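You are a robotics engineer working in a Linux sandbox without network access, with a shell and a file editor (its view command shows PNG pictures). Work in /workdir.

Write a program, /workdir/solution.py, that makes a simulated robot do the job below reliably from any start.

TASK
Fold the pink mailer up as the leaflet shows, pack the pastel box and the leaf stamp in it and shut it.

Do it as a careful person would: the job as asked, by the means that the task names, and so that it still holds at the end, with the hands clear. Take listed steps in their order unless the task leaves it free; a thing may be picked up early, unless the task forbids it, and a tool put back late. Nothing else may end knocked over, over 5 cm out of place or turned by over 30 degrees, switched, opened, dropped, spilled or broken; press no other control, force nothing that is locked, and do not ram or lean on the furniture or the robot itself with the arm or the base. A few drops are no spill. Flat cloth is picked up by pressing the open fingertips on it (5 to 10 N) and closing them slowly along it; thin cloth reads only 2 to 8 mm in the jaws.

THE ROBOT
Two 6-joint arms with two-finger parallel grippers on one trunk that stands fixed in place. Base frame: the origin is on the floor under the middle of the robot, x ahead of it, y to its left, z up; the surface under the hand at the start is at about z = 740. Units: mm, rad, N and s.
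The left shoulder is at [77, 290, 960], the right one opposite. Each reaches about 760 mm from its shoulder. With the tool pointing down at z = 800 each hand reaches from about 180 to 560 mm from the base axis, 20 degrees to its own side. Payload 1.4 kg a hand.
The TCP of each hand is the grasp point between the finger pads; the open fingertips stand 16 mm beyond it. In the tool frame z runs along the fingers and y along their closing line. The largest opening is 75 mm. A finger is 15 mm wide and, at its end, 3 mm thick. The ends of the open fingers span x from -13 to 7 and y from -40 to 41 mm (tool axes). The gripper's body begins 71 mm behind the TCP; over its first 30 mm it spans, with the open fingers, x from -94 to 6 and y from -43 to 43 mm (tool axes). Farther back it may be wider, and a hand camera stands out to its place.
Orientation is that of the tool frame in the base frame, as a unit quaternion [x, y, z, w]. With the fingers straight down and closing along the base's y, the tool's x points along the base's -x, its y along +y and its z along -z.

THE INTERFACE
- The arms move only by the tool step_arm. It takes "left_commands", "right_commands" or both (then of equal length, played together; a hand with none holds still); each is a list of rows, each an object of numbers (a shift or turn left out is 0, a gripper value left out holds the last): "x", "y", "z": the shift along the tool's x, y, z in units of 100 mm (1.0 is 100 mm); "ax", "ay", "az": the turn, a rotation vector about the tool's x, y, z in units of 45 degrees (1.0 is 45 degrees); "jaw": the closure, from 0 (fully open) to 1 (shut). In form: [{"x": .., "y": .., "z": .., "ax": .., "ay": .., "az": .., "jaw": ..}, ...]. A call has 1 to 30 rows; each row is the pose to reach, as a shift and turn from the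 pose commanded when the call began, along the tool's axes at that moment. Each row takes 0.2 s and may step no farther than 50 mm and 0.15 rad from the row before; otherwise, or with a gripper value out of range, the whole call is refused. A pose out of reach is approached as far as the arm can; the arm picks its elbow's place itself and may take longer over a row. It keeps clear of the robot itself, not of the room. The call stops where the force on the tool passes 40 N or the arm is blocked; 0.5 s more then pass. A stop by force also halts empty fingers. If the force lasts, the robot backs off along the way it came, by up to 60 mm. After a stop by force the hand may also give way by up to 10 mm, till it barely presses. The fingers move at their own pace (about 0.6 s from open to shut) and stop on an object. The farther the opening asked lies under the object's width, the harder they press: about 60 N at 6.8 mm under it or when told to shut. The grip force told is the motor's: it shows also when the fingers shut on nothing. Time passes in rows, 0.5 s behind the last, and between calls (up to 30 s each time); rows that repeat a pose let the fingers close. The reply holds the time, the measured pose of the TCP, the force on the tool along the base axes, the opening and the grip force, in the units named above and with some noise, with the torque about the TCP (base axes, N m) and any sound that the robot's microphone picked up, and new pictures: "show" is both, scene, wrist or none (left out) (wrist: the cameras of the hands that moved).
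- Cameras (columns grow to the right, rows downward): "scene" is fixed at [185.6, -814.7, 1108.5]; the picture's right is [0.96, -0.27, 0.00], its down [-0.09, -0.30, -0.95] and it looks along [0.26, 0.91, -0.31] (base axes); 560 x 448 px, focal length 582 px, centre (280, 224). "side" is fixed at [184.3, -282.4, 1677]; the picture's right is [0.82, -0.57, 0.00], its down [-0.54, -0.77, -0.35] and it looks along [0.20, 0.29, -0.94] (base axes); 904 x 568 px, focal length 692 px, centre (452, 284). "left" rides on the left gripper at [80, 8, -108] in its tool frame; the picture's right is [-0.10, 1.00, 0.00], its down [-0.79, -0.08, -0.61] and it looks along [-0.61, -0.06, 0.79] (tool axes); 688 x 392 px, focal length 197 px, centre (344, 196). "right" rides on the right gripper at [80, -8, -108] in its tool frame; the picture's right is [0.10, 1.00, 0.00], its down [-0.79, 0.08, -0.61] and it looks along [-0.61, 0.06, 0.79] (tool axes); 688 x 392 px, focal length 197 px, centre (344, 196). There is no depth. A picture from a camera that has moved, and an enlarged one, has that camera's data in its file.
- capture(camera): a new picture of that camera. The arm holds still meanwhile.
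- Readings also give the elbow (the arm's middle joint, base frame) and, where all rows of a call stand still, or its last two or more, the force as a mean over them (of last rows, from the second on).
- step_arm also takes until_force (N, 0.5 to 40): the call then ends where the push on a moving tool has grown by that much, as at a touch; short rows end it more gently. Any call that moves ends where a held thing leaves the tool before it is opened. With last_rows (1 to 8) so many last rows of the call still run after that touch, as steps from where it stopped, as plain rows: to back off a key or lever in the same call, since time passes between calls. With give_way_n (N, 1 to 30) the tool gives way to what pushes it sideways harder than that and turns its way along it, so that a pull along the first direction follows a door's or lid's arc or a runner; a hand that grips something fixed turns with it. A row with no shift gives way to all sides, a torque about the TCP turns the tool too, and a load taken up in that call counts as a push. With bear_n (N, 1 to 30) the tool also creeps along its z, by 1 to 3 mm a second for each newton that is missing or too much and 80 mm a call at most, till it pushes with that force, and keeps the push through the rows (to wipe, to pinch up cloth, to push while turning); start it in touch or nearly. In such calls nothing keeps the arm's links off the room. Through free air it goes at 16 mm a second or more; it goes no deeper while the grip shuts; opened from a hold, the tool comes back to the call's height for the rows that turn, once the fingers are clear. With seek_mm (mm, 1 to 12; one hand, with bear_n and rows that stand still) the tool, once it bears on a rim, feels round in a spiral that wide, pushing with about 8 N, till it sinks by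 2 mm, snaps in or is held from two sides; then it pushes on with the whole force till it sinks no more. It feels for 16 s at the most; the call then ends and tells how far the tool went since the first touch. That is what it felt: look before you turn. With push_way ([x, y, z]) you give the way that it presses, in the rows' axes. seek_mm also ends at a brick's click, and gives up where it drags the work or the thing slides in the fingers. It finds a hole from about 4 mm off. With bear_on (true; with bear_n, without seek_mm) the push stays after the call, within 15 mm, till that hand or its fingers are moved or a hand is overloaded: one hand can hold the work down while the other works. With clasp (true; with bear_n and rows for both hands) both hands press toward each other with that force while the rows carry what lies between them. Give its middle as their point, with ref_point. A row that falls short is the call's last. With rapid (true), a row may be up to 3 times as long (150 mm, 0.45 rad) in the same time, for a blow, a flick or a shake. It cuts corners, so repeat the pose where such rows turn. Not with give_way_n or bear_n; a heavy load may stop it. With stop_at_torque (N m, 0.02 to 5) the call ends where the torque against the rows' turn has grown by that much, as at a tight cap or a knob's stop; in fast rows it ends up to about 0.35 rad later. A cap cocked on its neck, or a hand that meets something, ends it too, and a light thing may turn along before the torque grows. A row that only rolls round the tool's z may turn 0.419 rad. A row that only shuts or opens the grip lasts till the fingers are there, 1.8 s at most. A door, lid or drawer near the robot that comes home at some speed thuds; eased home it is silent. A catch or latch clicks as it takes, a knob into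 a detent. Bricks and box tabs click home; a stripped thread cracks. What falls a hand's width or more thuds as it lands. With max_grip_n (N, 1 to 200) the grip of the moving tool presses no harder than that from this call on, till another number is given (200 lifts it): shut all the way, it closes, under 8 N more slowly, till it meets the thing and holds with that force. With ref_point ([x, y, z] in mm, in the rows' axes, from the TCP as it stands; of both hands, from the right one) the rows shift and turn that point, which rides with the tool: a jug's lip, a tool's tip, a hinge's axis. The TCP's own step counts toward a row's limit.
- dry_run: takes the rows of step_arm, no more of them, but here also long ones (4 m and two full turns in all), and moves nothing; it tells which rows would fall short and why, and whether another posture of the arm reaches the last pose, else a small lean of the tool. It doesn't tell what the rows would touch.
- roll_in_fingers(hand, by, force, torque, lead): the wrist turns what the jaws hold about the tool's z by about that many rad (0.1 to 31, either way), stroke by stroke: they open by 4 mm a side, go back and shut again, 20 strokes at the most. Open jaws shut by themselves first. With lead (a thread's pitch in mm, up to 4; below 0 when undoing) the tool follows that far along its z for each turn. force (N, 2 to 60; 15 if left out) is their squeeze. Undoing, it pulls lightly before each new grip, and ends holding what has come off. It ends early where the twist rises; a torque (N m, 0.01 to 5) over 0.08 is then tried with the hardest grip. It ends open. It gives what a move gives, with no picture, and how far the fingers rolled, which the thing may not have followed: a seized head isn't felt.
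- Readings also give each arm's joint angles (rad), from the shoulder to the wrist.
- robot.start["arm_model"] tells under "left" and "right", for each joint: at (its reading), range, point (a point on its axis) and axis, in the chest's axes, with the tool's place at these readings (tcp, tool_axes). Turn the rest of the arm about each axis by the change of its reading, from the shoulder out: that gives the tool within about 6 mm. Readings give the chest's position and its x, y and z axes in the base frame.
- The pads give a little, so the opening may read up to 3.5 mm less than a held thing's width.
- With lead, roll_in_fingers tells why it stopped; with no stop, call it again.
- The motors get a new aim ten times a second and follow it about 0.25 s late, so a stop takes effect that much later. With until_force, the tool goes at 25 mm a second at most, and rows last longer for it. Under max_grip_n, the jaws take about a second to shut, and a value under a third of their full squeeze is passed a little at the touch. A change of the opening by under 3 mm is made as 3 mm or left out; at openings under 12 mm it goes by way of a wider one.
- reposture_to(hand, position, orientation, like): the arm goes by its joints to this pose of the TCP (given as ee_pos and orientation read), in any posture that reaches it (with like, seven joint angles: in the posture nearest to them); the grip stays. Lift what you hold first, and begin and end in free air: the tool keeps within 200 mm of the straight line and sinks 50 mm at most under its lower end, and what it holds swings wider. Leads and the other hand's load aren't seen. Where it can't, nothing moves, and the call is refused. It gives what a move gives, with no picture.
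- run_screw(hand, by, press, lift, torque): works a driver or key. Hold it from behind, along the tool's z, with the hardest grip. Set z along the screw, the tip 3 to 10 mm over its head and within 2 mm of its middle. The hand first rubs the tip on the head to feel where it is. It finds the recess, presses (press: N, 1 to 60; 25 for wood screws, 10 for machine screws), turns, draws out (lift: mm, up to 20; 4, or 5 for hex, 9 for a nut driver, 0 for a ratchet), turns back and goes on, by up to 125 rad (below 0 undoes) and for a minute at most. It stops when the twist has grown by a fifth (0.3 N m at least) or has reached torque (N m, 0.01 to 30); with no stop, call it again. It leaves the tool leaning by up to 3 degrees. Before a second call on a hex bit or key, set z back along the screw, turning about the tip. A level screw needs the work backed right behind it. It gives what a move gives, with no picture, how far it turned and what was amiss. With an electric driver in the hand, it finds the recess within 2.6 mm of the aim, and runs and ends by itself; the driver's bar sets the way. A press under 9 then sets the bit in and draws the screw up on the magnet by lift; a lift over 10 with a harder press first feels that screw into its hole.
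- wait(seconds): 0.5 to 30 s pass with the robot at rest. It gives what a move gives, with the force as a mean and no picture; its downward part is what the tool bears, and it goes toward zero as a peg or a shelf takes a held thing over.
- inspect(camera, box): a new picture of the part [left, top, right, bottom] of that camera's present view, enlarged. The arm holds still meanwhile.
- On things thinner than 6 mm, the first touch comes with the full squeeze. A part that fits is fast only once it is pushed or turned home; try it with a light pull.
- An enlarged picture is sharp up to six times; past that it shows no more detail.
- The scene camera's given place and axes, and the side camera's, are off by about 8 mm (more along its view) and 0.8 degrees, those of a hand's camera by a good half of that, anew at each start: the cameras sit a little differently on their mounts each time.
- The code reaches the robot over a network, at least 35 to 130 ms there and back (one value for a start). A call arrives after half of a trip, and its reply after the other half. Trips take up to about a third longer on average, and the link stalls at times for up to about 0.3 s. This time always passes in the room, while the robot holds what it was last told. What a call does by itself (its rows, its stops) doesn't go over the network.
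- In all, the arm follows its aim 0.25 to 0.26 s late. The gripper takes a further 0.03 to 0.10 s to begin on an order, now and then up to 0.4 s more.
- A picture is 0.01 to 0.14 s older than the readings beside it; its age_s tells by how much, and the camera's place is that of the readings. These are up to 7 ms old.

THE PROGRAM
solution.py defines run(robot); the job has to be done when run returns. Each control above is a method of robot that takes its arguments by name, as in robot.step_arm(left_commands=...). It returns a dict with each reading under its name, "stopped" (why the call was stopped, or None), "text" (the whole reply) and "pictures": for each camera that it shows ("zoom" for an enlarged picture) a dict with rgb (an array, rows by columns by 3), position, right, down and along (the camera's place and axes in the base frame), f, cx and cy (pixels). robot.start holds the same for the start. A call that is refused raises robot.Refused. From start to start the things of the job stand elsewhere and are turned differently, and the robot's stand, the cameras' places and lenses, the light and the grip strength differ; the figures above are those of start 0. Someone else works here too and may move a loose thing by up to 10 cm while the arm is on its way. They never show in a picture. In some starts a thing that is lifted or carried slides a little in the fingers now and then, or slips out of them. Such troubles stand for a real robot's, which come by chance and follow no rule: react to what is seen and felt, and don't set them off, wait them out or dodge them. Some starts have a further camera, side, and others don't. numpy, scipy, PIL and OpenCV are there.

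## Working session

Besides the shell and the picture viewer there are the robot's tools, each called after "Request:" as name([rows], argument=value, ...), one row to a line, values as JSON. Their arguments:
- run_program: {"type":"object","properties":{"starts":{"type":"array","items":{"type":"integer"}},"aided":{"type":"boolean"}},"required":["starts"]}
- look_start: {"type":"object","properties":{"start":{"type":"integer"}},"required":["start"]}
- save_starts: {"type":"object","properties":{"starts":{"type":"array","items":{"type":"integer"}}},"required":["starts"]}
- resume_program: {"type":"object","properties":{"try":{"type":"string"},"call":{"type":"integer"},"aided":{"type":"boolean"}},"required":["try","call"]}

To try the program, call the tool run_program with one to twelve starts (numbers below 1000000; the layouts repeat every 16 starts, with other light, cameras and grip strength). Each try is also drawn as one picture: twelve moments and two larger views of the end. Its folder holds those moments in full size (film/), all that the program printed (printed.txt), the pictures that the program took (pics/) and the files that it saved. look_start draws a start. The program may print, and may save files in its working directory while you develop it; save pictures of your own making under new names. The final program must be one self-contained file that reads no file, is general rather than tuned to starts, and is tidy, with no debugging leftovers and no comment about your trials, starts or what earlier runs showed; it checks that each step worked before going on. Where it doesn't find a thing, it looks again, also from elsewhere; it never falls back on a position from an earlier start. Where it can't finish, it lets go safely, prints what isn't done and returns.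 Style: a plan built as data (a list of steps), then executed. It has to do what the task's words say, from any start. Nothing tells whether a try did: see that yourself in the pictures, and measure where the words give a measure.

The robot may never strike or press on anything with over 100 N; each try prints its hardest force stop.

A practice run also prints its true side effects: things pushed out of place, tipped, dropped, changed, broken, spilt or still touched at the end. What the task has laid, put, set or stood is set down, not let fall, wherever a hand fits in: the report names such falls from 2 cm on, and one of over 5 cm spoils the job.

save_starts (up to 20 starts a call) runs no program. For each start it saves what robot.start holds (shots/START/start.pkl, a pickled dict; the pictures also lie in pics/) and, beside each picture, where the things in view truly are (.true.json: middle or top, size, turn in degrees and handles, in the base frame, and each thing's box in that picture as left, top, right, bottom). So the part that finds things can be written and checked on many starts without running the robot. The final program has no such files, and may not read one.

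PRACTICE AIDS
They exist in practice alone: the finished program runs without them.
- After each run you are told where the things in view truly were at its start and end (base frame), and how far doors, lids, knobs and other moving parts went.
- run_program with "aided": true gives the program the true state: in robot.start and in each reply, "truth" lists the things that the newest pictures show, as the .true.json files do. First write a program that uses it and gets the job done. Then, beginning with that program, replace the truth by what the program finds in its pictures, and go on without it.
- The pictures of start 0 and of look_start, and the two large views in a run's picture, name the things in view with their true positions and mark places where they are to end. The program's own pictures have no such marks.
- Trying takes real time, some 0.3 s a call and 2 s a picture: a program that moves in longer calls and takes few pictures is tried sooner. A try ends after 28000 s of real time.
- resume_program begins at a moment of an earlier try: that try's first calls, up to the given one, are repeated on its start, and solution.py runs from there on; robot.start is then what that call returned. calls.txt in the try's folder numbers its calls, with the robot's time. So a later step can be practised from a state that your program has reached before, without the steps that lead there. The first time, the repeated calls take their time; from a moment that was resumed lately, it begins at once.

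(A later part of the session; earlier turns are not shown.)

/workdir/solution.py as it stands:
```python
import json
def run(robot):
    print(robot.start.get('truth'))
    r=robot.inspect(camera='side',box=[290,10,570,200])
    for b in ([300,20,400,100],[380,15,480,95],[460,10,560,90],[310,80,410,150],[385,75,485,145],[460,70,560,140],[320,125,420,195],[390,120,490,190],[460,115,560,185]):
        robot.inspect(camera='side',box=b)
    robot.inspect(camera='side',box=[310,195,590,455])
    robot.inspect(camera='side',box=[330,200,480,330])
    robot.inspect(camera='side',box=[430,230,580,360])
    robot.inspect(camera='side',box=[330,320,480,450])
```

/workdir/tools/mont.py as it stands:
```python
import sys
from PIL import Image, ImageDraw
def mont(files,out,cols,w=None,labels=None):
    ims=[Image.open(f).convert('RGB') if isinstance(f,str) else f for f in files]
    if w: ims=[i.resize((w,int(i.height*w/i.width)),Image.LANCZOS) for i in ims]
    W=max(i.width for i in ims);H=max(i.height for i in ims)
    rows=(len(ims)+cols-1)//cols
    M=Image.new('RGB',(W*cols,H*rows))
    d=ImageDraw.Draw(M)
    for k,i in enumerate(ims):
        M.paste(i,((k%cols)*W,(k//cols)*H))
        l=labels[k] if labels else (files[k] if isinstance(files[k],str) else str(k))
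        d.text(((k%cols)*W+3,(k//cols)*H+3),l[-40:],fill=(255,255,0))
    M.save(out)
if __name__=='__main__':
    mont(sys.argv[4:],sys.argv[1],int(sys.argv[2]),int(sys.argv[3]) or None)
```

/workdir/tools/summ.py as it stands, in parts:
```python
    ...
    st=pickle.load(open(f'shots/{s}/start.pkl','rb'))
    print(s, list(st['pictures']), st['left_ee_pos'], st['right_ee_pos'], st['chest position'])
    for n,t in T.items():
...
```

Request:
run_program(starts=[5], aided=true)

```text
start 5: the program ran to its end; ended at 1 s after 14 calls; force stops 0; side effects: none; picture: runs/002_start5/film.png
truly, at the start (base frame, mm): pink mailer middle [475.0, 0.0, 741.0], turned -54.0 degrees; pastel box middle [535.0, 397.0, 749.0], turned -69.0 degrees; pink mailer inside top [478.0, 2.0, 743.0], turned -54.0 degrees; leaf stamp middle [515.0, -195.0, 749.0], turned -39.0 degrees; yellow t-shirt middle [572.0, -473.0, 762.0], its own corners (two of the hem, then the upper outer ends) [[521.0, -480.0, 745.0], [540.0, -471.0, 742.0], [610.0, -530.0, 741.0], [488.0, -395.0, 741.0]], the middle of its top edge [620.0, -429.0, 742.0], 22% lying open; pink mailer left inner wall middle [365.0, 150.0, 741.0], turned to -0.0 degrees (shut 90.0, open 0.0); pink mailer right front ear middle [473.0, -134.0, 741.0], turned to -0.0 degrees (shut 90.0, open 0.0); pink mailer left wall top middle [384.0, 123.0, 741.0], turned to -0.0 degrees (shut 90.0, open 0.0)
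truly, at the end (base frame, mm): pink mailer middle [475.0, 0.0, 741.0], turned -54.0 degrees; pastel box middle [535.0, 397.0, 749.0], turned -69.0 degrees; pink mailer inside top [478.0, 2.0, 743.0], turned -54.0 degrees; leaf stamp middle [515.0, -195.0, 749.0], turned -39.0 degrees; yellow t-shirt middle [572.0, -473.0, 762.0], its own corners (two of the hem, then the upper outer ends) [[521.0, -480.0, 745.0], [540.0, -471.0, 742.0], [610.0, -530.0, 741.0], [488.0, -395.0, 741.0]], the middle of its top edge [620.0, -429.0, 742.0], 22% lying open; pink mailer left inner wall middle [365.0, 150.0, 741.0], turned to -0.0 degrees (shut 90.0, open 0.0); pink mailer right front ear middle [473.0, -134.0, 741.0], turned to -0.0 degrees (shut 90.0, open 0.0); pink mailer left wall top middle [384.0, 123.0, 741.0], turned to -0.0 degrees (shut 90.0, open 0.0)
truly, parts that move: pink mailer left inner wall turns from 90 (shut) to 0 (open) degrees: -0 at the start, -0 to -0 on the way, -0 at the end; pink mailer right front ear turns from 90 (shut) to 0 (open) degrees: -0 at the start, -0 to -0 on the way, -0 at the end; pink mailer left wall top turns from 90 (shut) to 0 (open) degrees: -0 at the start, -0 to -0 on the way, -0 at the end
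[{'name': 'pink mailer', 'centre': [475.0, 0.0, 741.0], 'size': [176.0, 103.0, 3.0], 'yaw': -54.0, 'tilt': 0, 'foot_top_z': [740.0, 743.0]}, {'name': 'pastel box', 'centre': [535.0, 397.0, 749.0], 'size': [96.0, 52.0, 18.0], 'yaw': -69.0, 'tilt': 0, 'foot_top_z': [740.0, 758.0]}, {'name': 'pink mailer inside', 'top': [478.0, 2.0, 743.0], 'size': [132.0, 76.0], 'yaw': -54.0}, {'name': 'leaf stamp', 'centre': [515.0, -195.0, 749.0], 'size': [62.0, 44.0, 18.0], 'yaw': -39.0, 'tilt': 0, 'foot_top_z': [740.0, 758.0]}, {'name': 'yellow t-shirt', 'centre': [572.0, -473.0, 762.0], 'corners': [[579.0, -358.0, 760.0], [467.0, -401.0, 755.0], [490.0, -550.0, 742.0], [652.0, -532.0, 750.0]], 'top_z': 810.0, 'own_corners': [[521.0, -480.0, 745.0], [540.0, -471.0, 742.0], [610.0, -530.0, 741.0], [488.0, -395.0, 741.0]], 'lies_open': 0.22, 'neck': [620.0, -429.0, 742.0]}, {'name': 'pink mailer left inner wall', 'centre': [365.0, 150.0, 741.0], 'handles': [[351.0, 168.0, 741.0]], 'moves': 'turns', 'axis': [0.81, 0.59, 0.0], 'pivot': [382.0, 126.0, 741.0], 'now': -0.0, 'shut_open': [90.0, 0.0]}, {'name': 'pink mailer right front ear', 'centre': [473.0, -134.0, 741.0], 'handles': [[487.0, -146.0, 741.0]], 'moves': 'turns', 'axis': [-0.81, -0.59, 0.0], 'pivot': [458.0, -118.0, 741.0], 'now': -0.0, 'shut_open': [90.0, 0.0]}, {'name': 'pink mailer left wall top', 'centre': [384.0, 123.0, 741.0], 'moves': 'turns', 'axis': [0.81, 0.59, 0.0], 'pivot': [386.0, 120.0, 741.0], 'now': -0.0, 'shut_open': [90.0, 0.0]}]
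```

```bash
cd /workdir; ls runs/002_start5 runs/002_start5/*; cat runs/002_start5/calls.txt; python3 -c "
from PIL import Image
import glob
for f in sorted(glob.glob('runs/002_start5/pics/*.png')): print(f,Image.open(f).size)"
```

```text
runs/002_start5/calls.txt
runs/002_start5/film.png
runs/002_start5/printed.txt
runs/002_start5/solution.py

runs/002_start5:
calls.txt
film
film.png
pics
printed.txt
solution.py

runs/002_start5/film:
00_0s.png
01_0s.png
02_0s.png
03_0s.png
04_0s.png
05_0s.png
06_1s.png
07_1s.png
08_1s.png
09_1s.png
10_1s.png
11_1s.png

runs/002_start5/pics:
000_left.json
000_left.png
000_right.json
000_right.png
000_scene.json
000_scene.png
000_side.json
000_side.png
001_zoom.json
001_zoom.png
002_zoom.json
002_zoom.png
003_zoom.json
003_zoom.png
004_zoom.json
004_zoom.png
005_zoom.json
005_zoom.png
006_zoom.json
006_zoom.png
007_zoom.json
007_zoom.png
008_zoom.json
008_zoom.png
009_zoom.json
009_zoom.png
010_zoom.json
010_zoom.png
011_zoom.json
011_zoom.png
012_zoom.json
012_zoom.png
013_zoom.json
013_zoom.png
014_zoom.json
014_zoom.png
1 0.1 s inspect
2 0.1 s inspect
3 0.2 s inspect
4 0.3 s inspect
5 0.3 s inspect
6 0.4 s inspect
7 0.5 s inspect
8 0.6 s inspect
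9 0.6 s inspect
10 0.7 s inspect
11 0.8 s inspect
12 0.9 s inspect
13 0.9 s inspect
14 1.0 s inspect
runs/002_start5/pics/000_left.png (688, 392)
runs/002_start5/pics/000_right.png (688, 392)
runs/002_start5/pics/000_scene.png (560, 448)
runs/002_start5/pics/000_side.png (904, 568)
runs/002_start5/pics/001_zoom.png (904, 568)
runs/002_start5/pics/002_zoom.png (904, 568)
runs/002_start5/pics/003_zoom.png (904, 568)
runs/002_start5/pics/004_zoom.png (904, 568)
runs/002_start5/pics/005_zoom.png (904, 568)
runs/002_start5/pics/006_zoom.png (904, 568)
runs/002_start5/pics/007_zoom.png (904, 568)
runs/002_start5/pics/008_zoom.png (904, 568)
runs/002_start5/pics/009_zoom.png (904, 568)
runs/002_start5/pics/010_zoom.png (904, 568)
runs/002_start5/pics/011_zoom.png (904, 568)
runs/002_start5/pics/012_zoom.png (904, 568)
runs/002_start5/pics/013_zoom.png (904, 568)
runs/002_start5/pics/014_zoom.png (904, 568)
```

```bash
cd /workdir; python3 tools/mont.py v/a.png 3 660 runs/002_start5/pics/00[2-9]_zoom.png runs/002_start5/pics/010_zoom.png; cat runs/002_start5/pics/011_zoom.json
```

```text
{"position": [132.4, 23.4, 1823.7], "right": [-0.0214, -0.9998, 0.0], "down": [-0.9227, 0.0198, -0.385], "along": [0.3849, -0.0082, -0.9229], "f": 1450.0, "cx": 456.4, "cy": 194.4, "age_s": 0.049}
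```

View /workdir/v/a.png

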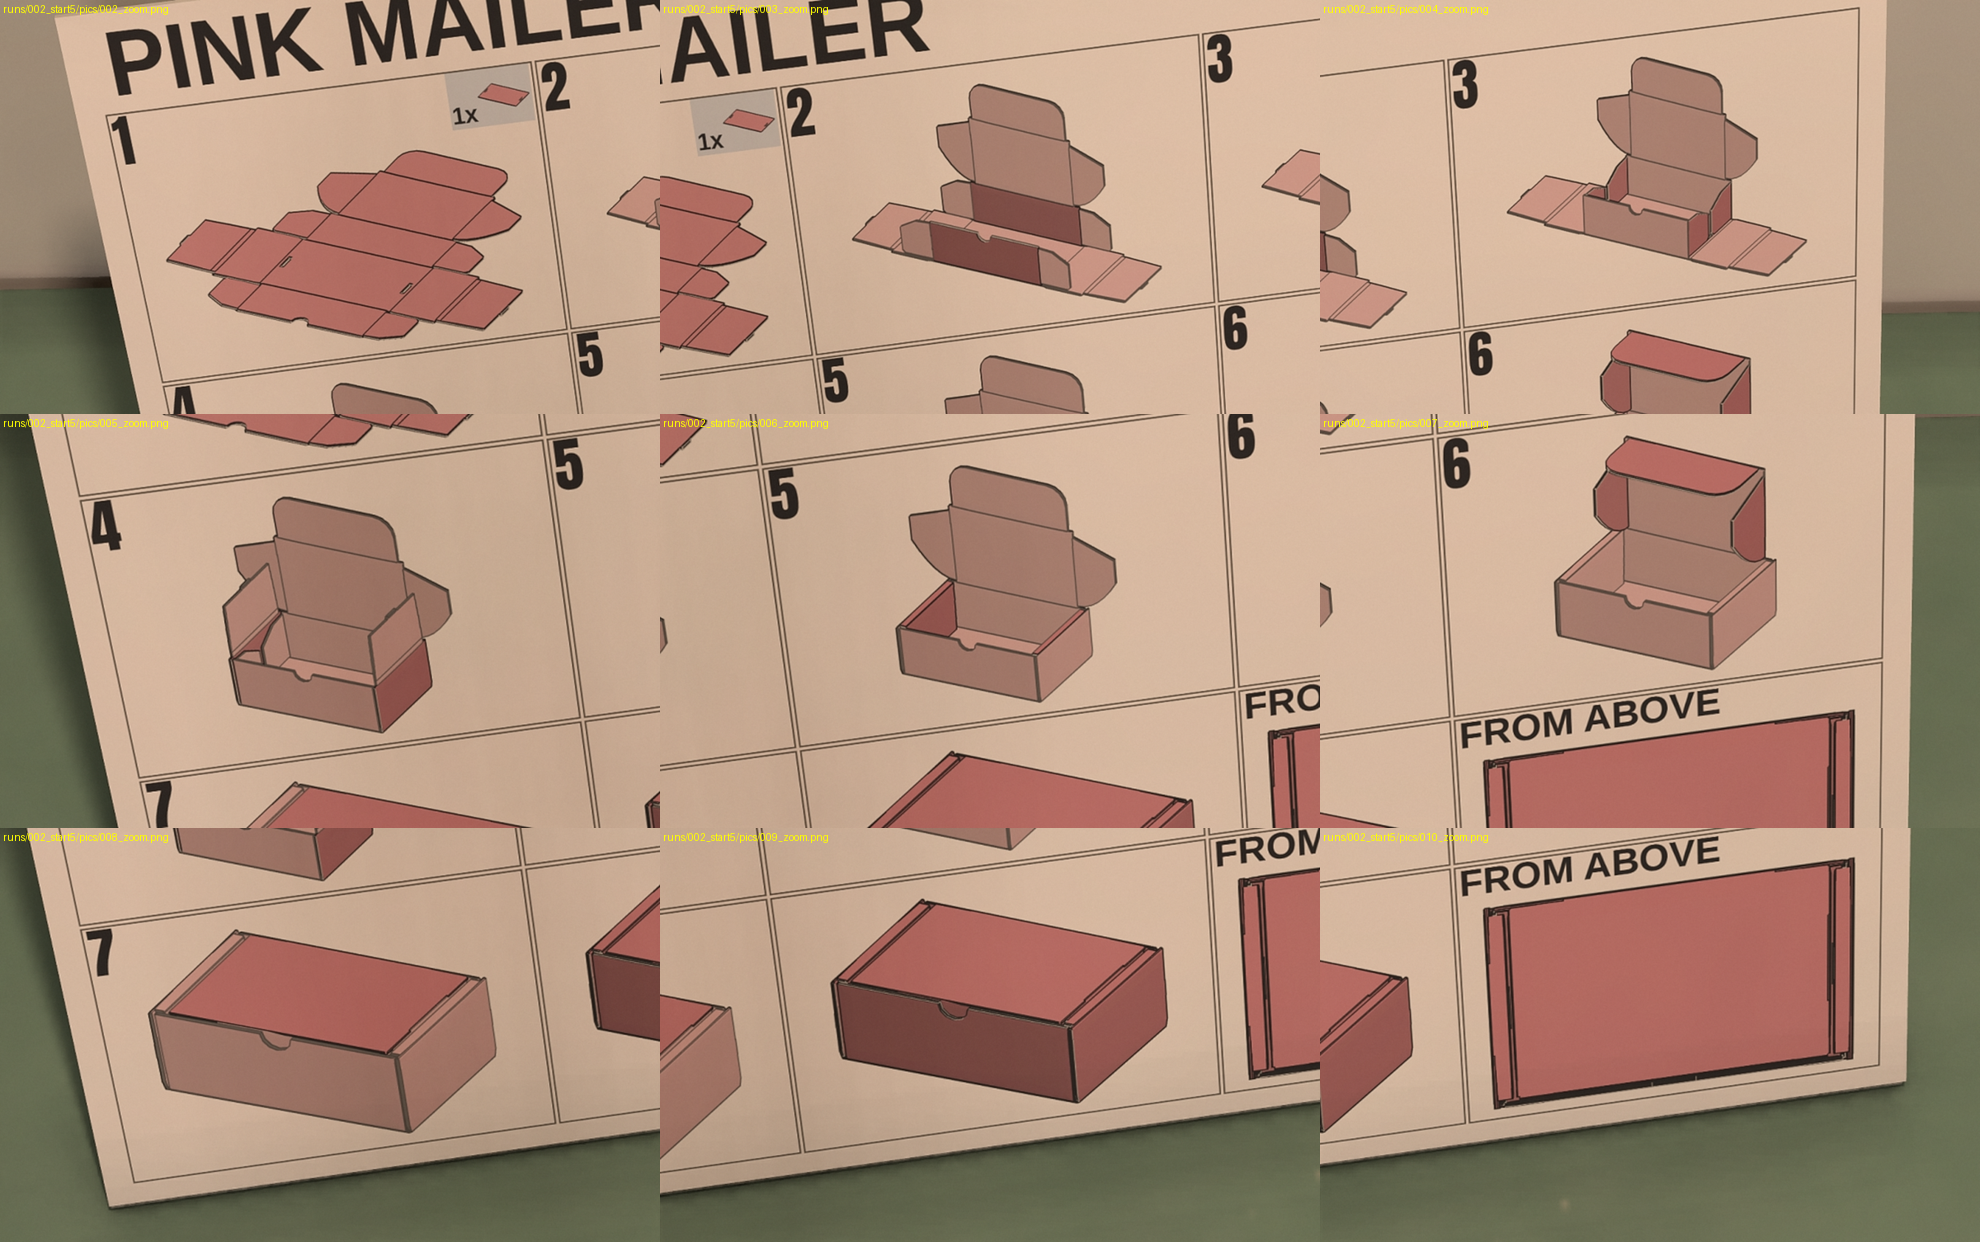

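View /workdir/runs/002_start5/pics/011_zoom.png

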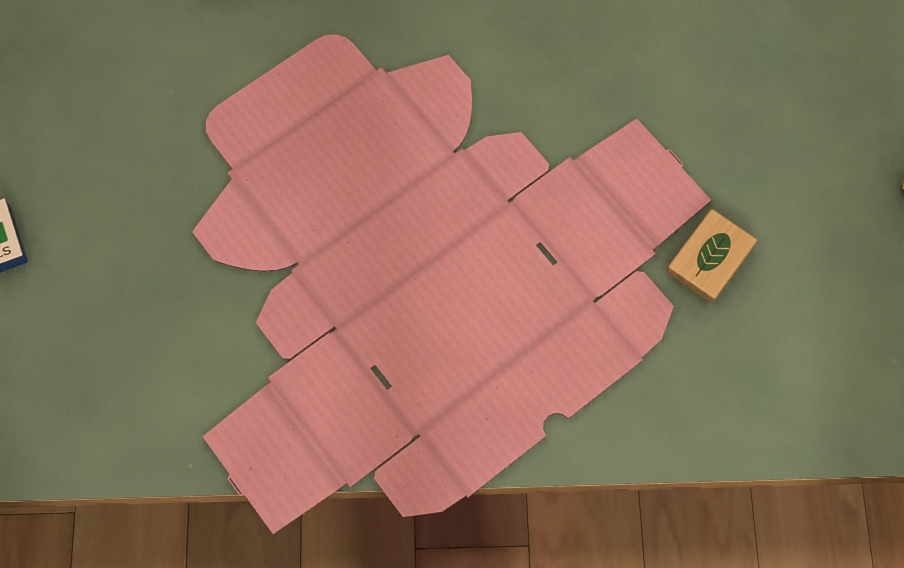

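View /workdir/runs/002_start5/film.png

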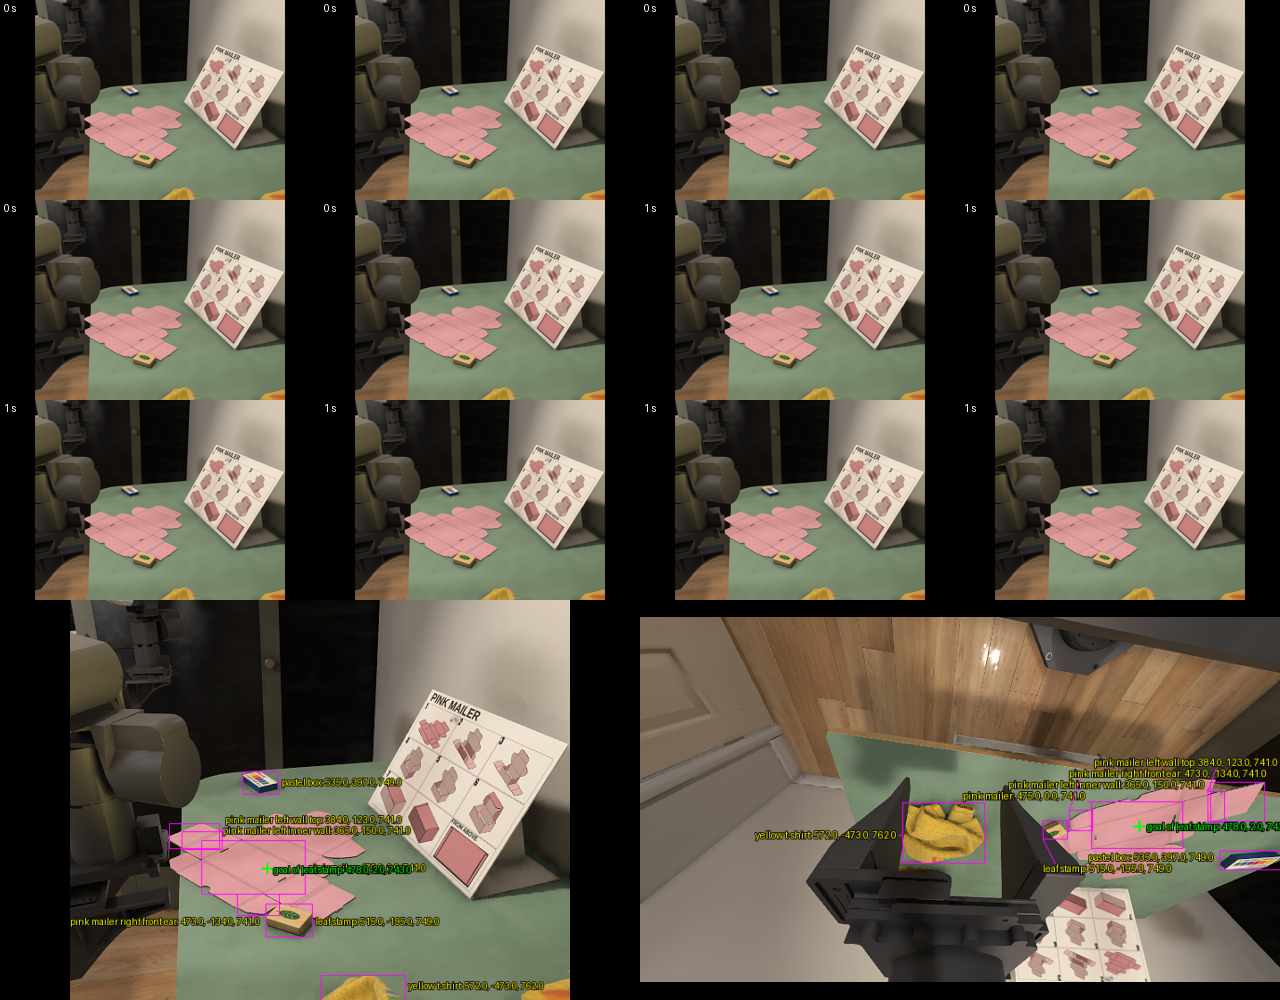

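```bash
cd /workdir; python3 -m pip list 2>/dev/null; cat > tools/geo.py <<'E'
import json,glob,numpy as np,collections
D=collections.defaultdict(lambda:collections.defaultdict(list))
for s in range(16):
    T={}
    for f in glob.glob(f'shots/{s}/pics/*.true.json'):
        for t in json.load(open(f))['things']: T[t['name']]=t
    m=T['pink mailer'];c=np.array(m['centre'][:2])
    th=np.radians(m['yaw']+90)
    # refine angle
    if 'pink mailer left inner wall' in T:
        d=np.array(T['pink mailer left inner wall']['centre'][:2])-c; th=np.arctan2(d[1],d[0])-np.pi/2
    R=np.array([[np.cos(th),np.sin(th)],[-np.sin(th),np.cos(th)]])
    for n,t in T.items():
        if 'pivot' in t:
            for k in('centre','pivot'): D[n][k].append(R@(np.array(t[k][:2])-c))
            D[n]['axis'].append(R@np.array(t['axis'][:2]))
            if 'handles' in t: D[n]['h'].append(R@(np.array(t['handles'][0][:2])-c))
            D[n]['so'].append(t['shut_open'])
for n in sorted(D): print(n[12:],len(D[n]['centre']),{k:np.mean(v,0).round(1).tolist() for k,v in D[n].items()})
E
python3 tools/geo.py
cat > tools/rect.py <<'E'
import json,numpy as np,cv2,sys
def rect(png,c,th,z=743,S=3,U=(-130,290),V=(-235,235)):
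    j=json.load(open(png[:-4]+'.json'));im=cv2.imread(png)
    u=U[1]-np.arange((U[1]-U[0])*S)/S; v=V[1]-np.arange((V[1]-V[0])*S)/S
    vv,uu=np.meshgrid(v,u)
    P=np.stack([c[0]+np.cos(th)*uu-np.sin(th)*vv,c[1]+np.sin(th)*uu+np.cos(th)*vv,np.full_like(uu,z)],-1)-j['position']
    d=P@j['along'];x=j['cx']+j['f']*(P@j['right'])/d;y=j['cy']+j['f']*(P@j['down'])/d
    o=cv2.remap(im,(x-.5).astype('f4'),(y-.5).astype('f4'),cv2.INTER_CUBIC)
    return o
if __name__=='__main__':
    o=rect('runs/002_start5/pics/011_zoom.png',(475,0),np.radians(36))
    cv2.imwrite('v/a.png',o)
E
python3 tools/rect.py
```

```text
back wall 12 {'centre': [82.3, -0.2], 'pivot': [51.4, -0.0], 'axis': [-0.0, -1.0], 'so': [90.0, 0.0]}
front wall 11 {'centre': [-81.7, 0.1], 'pivot': [-51.7, 0.0], 'axis': [0.0, 1.0], 'so': [90.0, 0.0]}
left back ear 10 {'centre': [80.5, 107.3], 'pivot': [82.8, 84.7], 'axis': [1.0, -0.0], 'h': [76.6, 124.2], 'so': [90.0, 0.0]}
left front ear 12 {'centre': [-80.6, 107.5], 'pivot': [-82.7, 85.0], 'axis': [1.0, -0.0], 'h': [-76.6, 124.4], 'so': [90.0, 0.0]}
left inner wall 14 {'centre': [0.0, 185.8], 'pivot': [-0.1, 156.1], 'axis': [1.0, -0.0], 'h': [-0.2, 208.2], 'so': [90.0, 0.0]}
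left lid wing 3 {'centre': [162.6, 99.2], 'pivot': [160.6, 76.4], 'axis': [1.0, -0.0], 'h': [172.4, 120.8], 'so': [90.0, 0.0]}
left outer wall 14 {'centre': [0.2, 119.0], 'pivot': [-0.0, 88.4], 'axis': [1.0, -0.0], 'so': [90.0, 0.0]}
left wall top 13 {'centre': [-0.1, 152.8], 'pivot': [-0.1, 149.3], 'axis': [1.0, -0.0], 'so': [90.0, 0.0]}
lid 8 {'centre': [162.4, -0.6], 'pivot': [112.4, -0.2], 'axis': [-0.0, -1.0], 'so': [90.0, 0.0]}
right back ear 10 {'centre': [80.4, -107.8], 'pivot': [82.7, -85.3], 'axis': [-1.0, 0.0], 'h': [76.5, -124.7], 'so': [90.0, 0.0]}
right front ear 12 {'centre': [-80.8, -107.4], 'pivot': [-83.0, -84.8], 'axis': [-1.0, 0.0], 'h': [-77.0, -124.3], 'so': [90.0, 0.0]}
right inner wall 10 {'centre': [-0.4, -185.8], 'pivot': [-0.4, -156.0], 'axis': [-1.0, 0.0], 'h': [-0.4, -208.4], 'so': [90.0, 0.0]}
right lid wing 7 {'centre': [162.3, -99.8], 'pivot': [160.7, -77.4], 'axis': [-1.0, 0.0], 'h': [172.1, -121.5], 'so': [90.0, 0.0]}
right outer wall 13 {'centre': [-0.1, -119.1], 'pivot': [-0.3, -88.3], 'axis': [-1.0, 0.0], 'so': [90.0, 0.0]}
right wall top 11 {'centre': [-0.1, -152.8], 'pivot': [-0.3, -149.3], 'axis': [-1.0, 0.0], 'so': [90.0, 0.0]}
tuck flap 1 {'centre': [239.1, -0.5], 'pivot': [212.1, -0.3], 'axis': [-0.0, -1.0], 'h': [258.3, -0.6], 'so': [90.0, 0.0]}
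```

View /workdir/v/a.png

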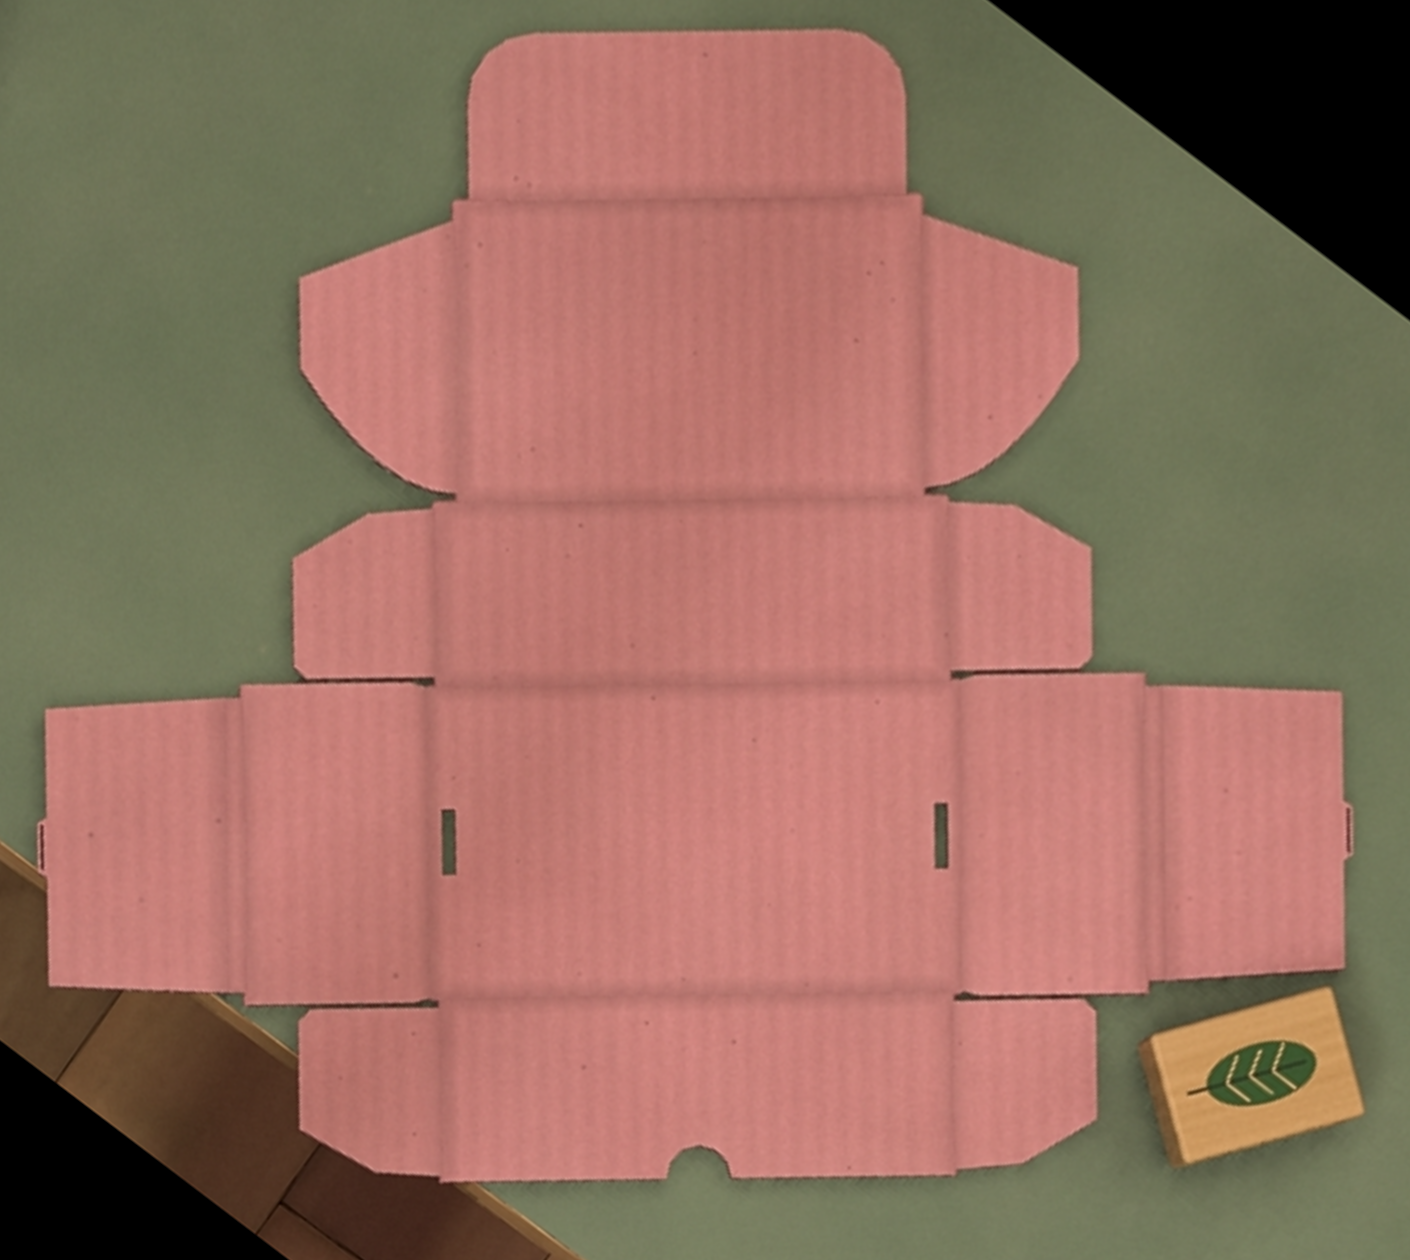

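```bash
cd /workdir; mkdir -p dev; cat > dev/base.py <<'E'
import math
import numpy as np
import cv2
from scipy.spatial.transform import Rotation as Rot
np.set_printoptions(precision=1, suppress=True, linewidth=200)
def rv(v): return Rot.from_rotvec(v).as_matrix()
def lg(R): return Rot.from_matrix(R).as_rotvec()
def Rx(d): return rv([math.radians(d),0,0])
def Ry(d): return rv([0,math.radians(d),0])
def Rz(d): return rv([0,0,math.radians(d)])
DOWN=np.diag([-1.,1.,-1.])
def A(*a): return np.array(a,float)
class Bot:
    def __init__(s,robot):
        s.r=robot; s.last=robot.start; s.cmd={}; s.jaw={}; s.n=0
        for h in('left','right'):
            s.cmd[h]=s.meas(h); s.jaw[h]=1-s.last[h+'_gripper_width']/75
    def meas(s,h):
        return np.array(s.last[h+'_ee_pos']),Rot.from_quat(s.last[h+'_orientation']).as_matrix()
    def go(s,speed=30,wspeed=.12,hold=0,show=None,opts={},**T):
        """T: hand -> list of (p,R,jaw)"""
        T={h:(t if isinstance(t,list) else [t]) for h,t in T.items()}
        K=max(len(t) for t in T.values())
        cur={h:s.cmd[h]+(s.jaw[h],) for h in T}
        P={h:[] for h in T}
        for k in range(K):
            nx={}
            for h,t in T.items():
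                w=t[min(k,len(t)-1)]
                nx[h]=(cur[h][0] if w[0] is None else np.array(w[0],float),cur[h][1] if w[1] is None else w[1],cur[h][2] if len(w)<3 or w[2] is None else w[2])
            n=max(1,max(math.ceil(max(np.linalg.norm(nx[h][0]-cur[h][0])/speed,np.linalg.norm(lg(cur[h][1].T@nx[h][1]))/wspeed)) for h in T))
            for h in T:
                d=lg(cur[h][1].T@nx[h][1])
                for i in range(1,n+1):
                    P[h].append((cur[h][0]+(nx[h][0]-cur[h][0])*i/n,cur[h][1]@rv(d*i/n),cur[h][2]+(nx[h][2]-cur[h][2])*i/n))
            cur=nx
        for h in T: P[h]+=[P[h][-1]]*hold
        N=len(next(iter(P.values())))
        for a in range(0,N,30):
            kw=dict(opts)
            for h in T:
                p0,R0=s.cmd[h]; rows=[]
                for p,R,j in P[h][a:a+30]:
                    d=R0.T@(p-p0)/100; w=lg(R0.T@R)/(math.pi/4)
                    rows.append(dict(x=d[0],y=d[1],z=d[2],ax=w[0],ay=w[1],az=w[2],jaw=min(1,max(0,j))))
                kw[h+'_commands']=[{k:float(v) for k,v in r.items()} for r in rows]
            if show and a+30>=N: kw['show']=show
            s.last=s.r.step_arm(**kw); s.n+=1
            for h in T:
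                p,R,j=P[h][a:a+30][-1]; s.cmd[h]=(p,R); s.jaw[h]=j
            if s.last['stopped']:
                print('STOP',s.last['stopped'])
                for h in T: s.cmd[h]=s.meas(h)
                break
        return s.last
    def rep(s,tag,*hs):
        for h in hs or('left','right'):
            p,R=s.meas(h)
            print(f"{tag} t={s.last['t']} {h[0]} p={p} err={p-s.cmd[h][0]} rot={np.degrees(lg(R@s.cmd[h][1].T))} F={np.array(s.last[h+'_ft_force'])} w={s.last[h+'_gripper_width']} g={s.last[h+'_gripper_force']} q={np.round(s.last[h+'_joint angles'],2).tolist()}")
    def look(s,cam,c,half):
        P=s.r.start['pictures'][cam]; d=np.array(c)-P['position']; z=d@P['along']
        x=P['cx']+P['f']*(d@P['right'])/z; y=P['cy']+P['f']*(d@P['down'])/z; r=half*P['f']/z
        H,W=P['rgb'].shape[:2]
        s.n+=1
        return s.r.inspect(camera=cam,box=[int(max(0,x-r*W/H)),int(max(0,y-r)),int(min(W,x+r*W/H)),int(min(H,y+r))])
E
cat > dev/e1.py <<'E'
def run(robot):
    b=Bot(robot)
    P=robot.start['pictures']['scene']; print(P['position'],P['along'])
    c=A(400,-200,930)
    a=P['along']; yaw=math.degrees(math.atan2(a[1],a[0]))-90
    print(yaw)
    for j,y in((0,0),(1,0),(0,60),(1,60),(1,90),(0,90),(0,-90),(1,-90)):
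        b.go(right=(c,Rz(yaw+y)@DOWN,j),hold=3); b.rep(f'{j} {y}','right')
        b.look('scene',c+A(0,0,55),105)
    print(b.last['text'])
    b.go(right=(c,DOWN,0),hold=3,show='wrist')
    b.go(right=(c,DOWN,1),hold=3,show='wrist')
    for p in([400,-100,800],[300,-100,800],[500,-100,800],[400,0,800],[400,100,800],[400,-100,800],[403,-100,800],[406,-100,800],[409,-100,800],[406,-100,800],[403,-100,800],[400,-100,800],[400,-97,800],[400,-94,800],[400,-97,800],[400,-100,800],[400,-100,803],[400,-100,806],[400,-100,803],[400,-100,800]):
        b.go(right=(p,DOWN,1)); b.rep('m','right')
E
cat dev/base.py dev/e1.py > solution.py
```

```text
(no output)
```

Request:
run_program(starts=[5])

```text
start 5: the program ran to its end; ended at 50 s after 38 calls; force stops 0; side effects: none; picture: runs/003_start5/film.png
truly, at the start (base frame, mm): pink mailer middle [475.0, 0.0, 741.0], turned -54.0 degrees; pastel box middle [535.0, 397.0, 749.0], turned -69.0 degrees; pink mailer inside top [478.0, 2.0, 743.0], turned -54.0 degrees; leaf stamp middle [515.0, -195.0, 749.0], turned -39.0 degrees; yellow t-shirt middle [572.0, -473.0, 762.0], its own corners (two of the hem, then the upper outer ends) [[521.0, -480.0, 745.0], [540.0, -471.0, 742.0], [610.0, -530.0, 741.0], [488.0, -395.0, 741.0]], the middle of its top edge [620.0, -429.0, 742.0], 22% lying open; pink mailer left inner wall middle [365.0, 150.0, 741.0], turned to -0.0 degrees (shut 90.0, open 0.0); pink mailer right front ear middle [473.0, -134.0, 741.0], turned to -0.0 degrees (shut 90.0, open 0.0); pink mailer left wall top middle [384.0, 123.0, 741.0], turned to -0.0 degrees (shut 90.0, open 0.0)
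truly, at the end (base frame, mm): pink mailer middle [475.0, 0.0, 741.0], turned -54.0 degrees; pastel box middle [535.0, 397.0, 749.0], turned -69.0 degrees; pink mailer inside top [478.0, 2.0, 743.0], turned -54.0 degrees; leaf stamp middle [515.0, -195.0, 749.0], turned -39.0 degrees; pink mailer right front ear middle [473.0, -134.0, 741.0], turned to -0.0 degrees (shut 90.0, open 0.0); pink mailer front wall middle [409.0, -49.0, 741.0], turned to 0.0 degrees (shut 90.0, open 0.0); pink mailer right outer wall middle [545.0, -96.0, 741.0], turned to -0.0 degrees (shut 90.0, open 0.0); pink mailer right wall top middle [565.0, -123.0, 741.0], turned to -0.0 degrees (shut 90.0, open 0.0); pink mailer left front ear middle [346.0, 39.0, 741.0], turned to -0.0 degrees (shut 90.0, open 0.0); pink mailer right inner wall middle [585.0, -150.0, 741.0], turned to -0.0 degrees (shut 90.0, open 0.0); pink mailer left outer wall middle [404.0, 96.0, 741.0], turned to -0.0 degrees (shut 90.0, open 0.0); pink mailer right back ear middle [603.0, -39.0, 741.0], turned to 0.0 degrees (shut 90.0, open 0.0); pink mailer back wall middle [541.0, 49.0, 741.0], turned to -0.0 degrees (shut 90.0, open 0.0); pink mailer left wall top middle [384.0, 123.0, 741.0], turned to -0.0 degrees (shut 90.0, open 0.0); pink mailer left back ear middle [476.0, 134.0, 741.0], turned to 0.0 degrees (shut 90.0, open 0.0); pink mailer left inner wall middle [365.0, 150.0, 741.0], turned to -0.0 degrees (shut 90.0, open 0.0)
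truly, parts that move: pink mailer left inner wall turns from 90 (shut) to 0 (open) degrees: -0 at the start, -0 to -0 on the way, -0 at the end; pink mailer right front ear turns from 90 (shut) to 0 (open) degrees: -0 at the start, -0 to -0 on the way, -0 at the end; pink mailer left wall top turns from 90 (shut) to 0 (open) degrees: -0 at the start, -0 to -0 on the way, -0 at the end; pink mailer front wall turns from 90 (shut) to 0 (open) degrees: 0 at the start, 0 to 0 on the way, 0 at the end; pink mailer right outer wall turns from 90 (shut) to 0 (open) degrees: -0 at the start, -0 to -0 on the way, -0 at the end; pink mailer right wall top turns from 90 (shut) to 0 (open) degrees: -0 at the start, -0 to -0 on the way, -0 at the end; pink mailer right inner wall turns from 90 (shut) to 0 (open) degrees: -0 at the start, -0 to -0 on the way, -0 at the end; pink mailer left front ear turns from 90 (shut) to 0 (open) degrees: -0 at the start, -0 to -0 on the way, -0 at the end

m t=37.0 r p=[397.1  63.8 794.4] err=[ -2.9 -36.2  -5.6] rot=[-0.3  0.9  0.1] F=[ 0.4  0.2 -0.2] w=0.0 g=39.5 q=[0.76, 1.4, 0.0, 0.31, 1.46, 1.56, 0.76]
m t=38.9 r p=[ 394.  -132.7  794.7] err=[ -6.  -32.7  -5.3] rot=[-0.5  1.3 -0.3] F=[ 3.3  2.6 -1.3] w=0.0 g=39.6 q=[0.42, 0.74, 0.0, 1.58, 0.85, 1.57, 0.42]
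m t=39.7 r p=[ 395.9 -132.2  795.5] err=[ -7.1 -32.2  -4.5] rot=[-0.3  1.  -0.3] F=[-2.1  0.1 -1. ] w=0.0 g=39.5 q=[0.41, 0.74, 0.0, 1.57, 0.85, 1.57, 0.42]
m t=40.4 r p=[ 401.9 -131.9  798.1] err=[ -4.1 -31.9  -1.9] rot=[ 0.1  0.2 -0.3] F=[-4.1 -1.   0.7] w=0.0 g=39.0 q=[0.41, 0.74, 0.0, 1.55, 0.85, 1.57, 0.42]
m t=41.2 r p=[ 406.5 -130.8  800.9] err=[ -2.5 -30.8   0.9] rot=[ 0.3 -0.3 -0.3] F=[-6.7 -2.4  0.7] w=0.0 g=39.1 q=[0.41, 0.74, 0.0, 1.53, 0.86, 1.57, 0.41]
m t=42.0 r p=[ 406.6 -130.5  801.1] err=[  0.6 -30.5   1.1] rot=[ 0.3 -0.5 -0.3] F=[2.3 1.6 0. ] w=0.0 g=39.0 q=[0.41, 0.74, 0.0, 1.54, 0.86, 1.57, 0.41]
m t=42.7 r p=[ 402.7 -131.6  799.1] err=[ -0.3 -31.6  -0.9] rot=[ 0.1  0.1 -0.2] F=[2.3 2.2 0.7] w=0.0 g=39.3 q=[0.41, 0.74, 0.0, 1.55, 0.86, 1.57, 0.41]
m t=43.5 r p=[ 397.6 -133.2  796.5] err=[ -2.4 -33.2  -3.5] rot=[-0.2  0.8 -0.2] F=[ 3.2  1.1 -0.5] w=0.0 g=39.4 q=[0.41, 0.74, 0.0, 1.57, 0.85, 1.57, 0.41]
m t=44.2 r p=[ 397.1 -132.2  796.5] err=[ -2.9 -35.2  -3.5] rot=[-0.2  0.8  0. ] F=[ 1.6 -0.7 -0.9] w=0.0 g=39.6 q=[0.41, 0.74, 0.0, 1.56, 0.85, 1.57, 0.41]
m t=45.0 r p=[ 396.4 -130.8  796.5] err=[ -3.6 -36.8  -3.5] rot=[-0.2  0.9  0. ] F=[-2.2 -1.7  0.3] w=0.0 g=39.8 q=[0.42, 0.74, 0.0, 1.56, 0.85, 1.57, 0.42]
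m t=45.8 r p=[ 397.1 -131.7  796.6] err=[ -2.9 -34.7  -3.4] rot=[-0.2  0.8 -0.1] F=[ 1.4  0.  -0.2] w=0.0 g=39.3 q=[0.42, 0.74, 0.0, 1.56, 0.85, 1.57, 0.42]
m t=46.5 r p=[ 397.1 -132.2  796.7] err=[ -2.9 -32.2  -3.3] rot=[-0.2  0.8 -0.1] F=[2.6 1.4 0.4] w=0.0 g=39.4 q=[0.41, 0.74, 0.0, 1.57, 0.85, 1.57, 0.42]
m t=47.3 r p=[ 397.  -132.2  796.9] err=[ -3.  -32.2  -6.1] rot=[-0.2  0.9 -0.2] F=[ 1.6  1.2 -1.6] w=0.0 g=39.3 q=[0.41, 0.74, 0.0, 1.56, 0.86, 1.57, 0.42]
m t=48.1 r p=[ 398.2 -132.4  799.4] err=[ -1.8 -32.4  -6.6] rot=[-0.1  0.5 -0.2] F=[ 1.2  1.1 -2.2] w=0.0 g=39.1 q=[0.41, 0.73, 0.0, 1.56, 0.86, 1.57, 0.42]
m t=48.9 r p=[ 397.8 -131.4  799.2] err=[ -2.2 -31.4  -3.8] rot=[-0.   0.5 -0.1] F=[-0.1 -0.3 -0.4] w=0.0 g=39.2 q=[0.41, 0.73, 0.0, 1.57, 0.85, 1.57, 0.42]
m t=49.7 r p=[ 398.3 -131.8  799.1] err=[ -1.7 -31.8  -0.9] rot=[-0.   0.3 -0.1] F=[ 2.5  0.7 -0.5] w=0.0 g=39.4 q=[0.41, 0.73, 0.0, 1.57, 0.85, 1.57, 0.42]
```

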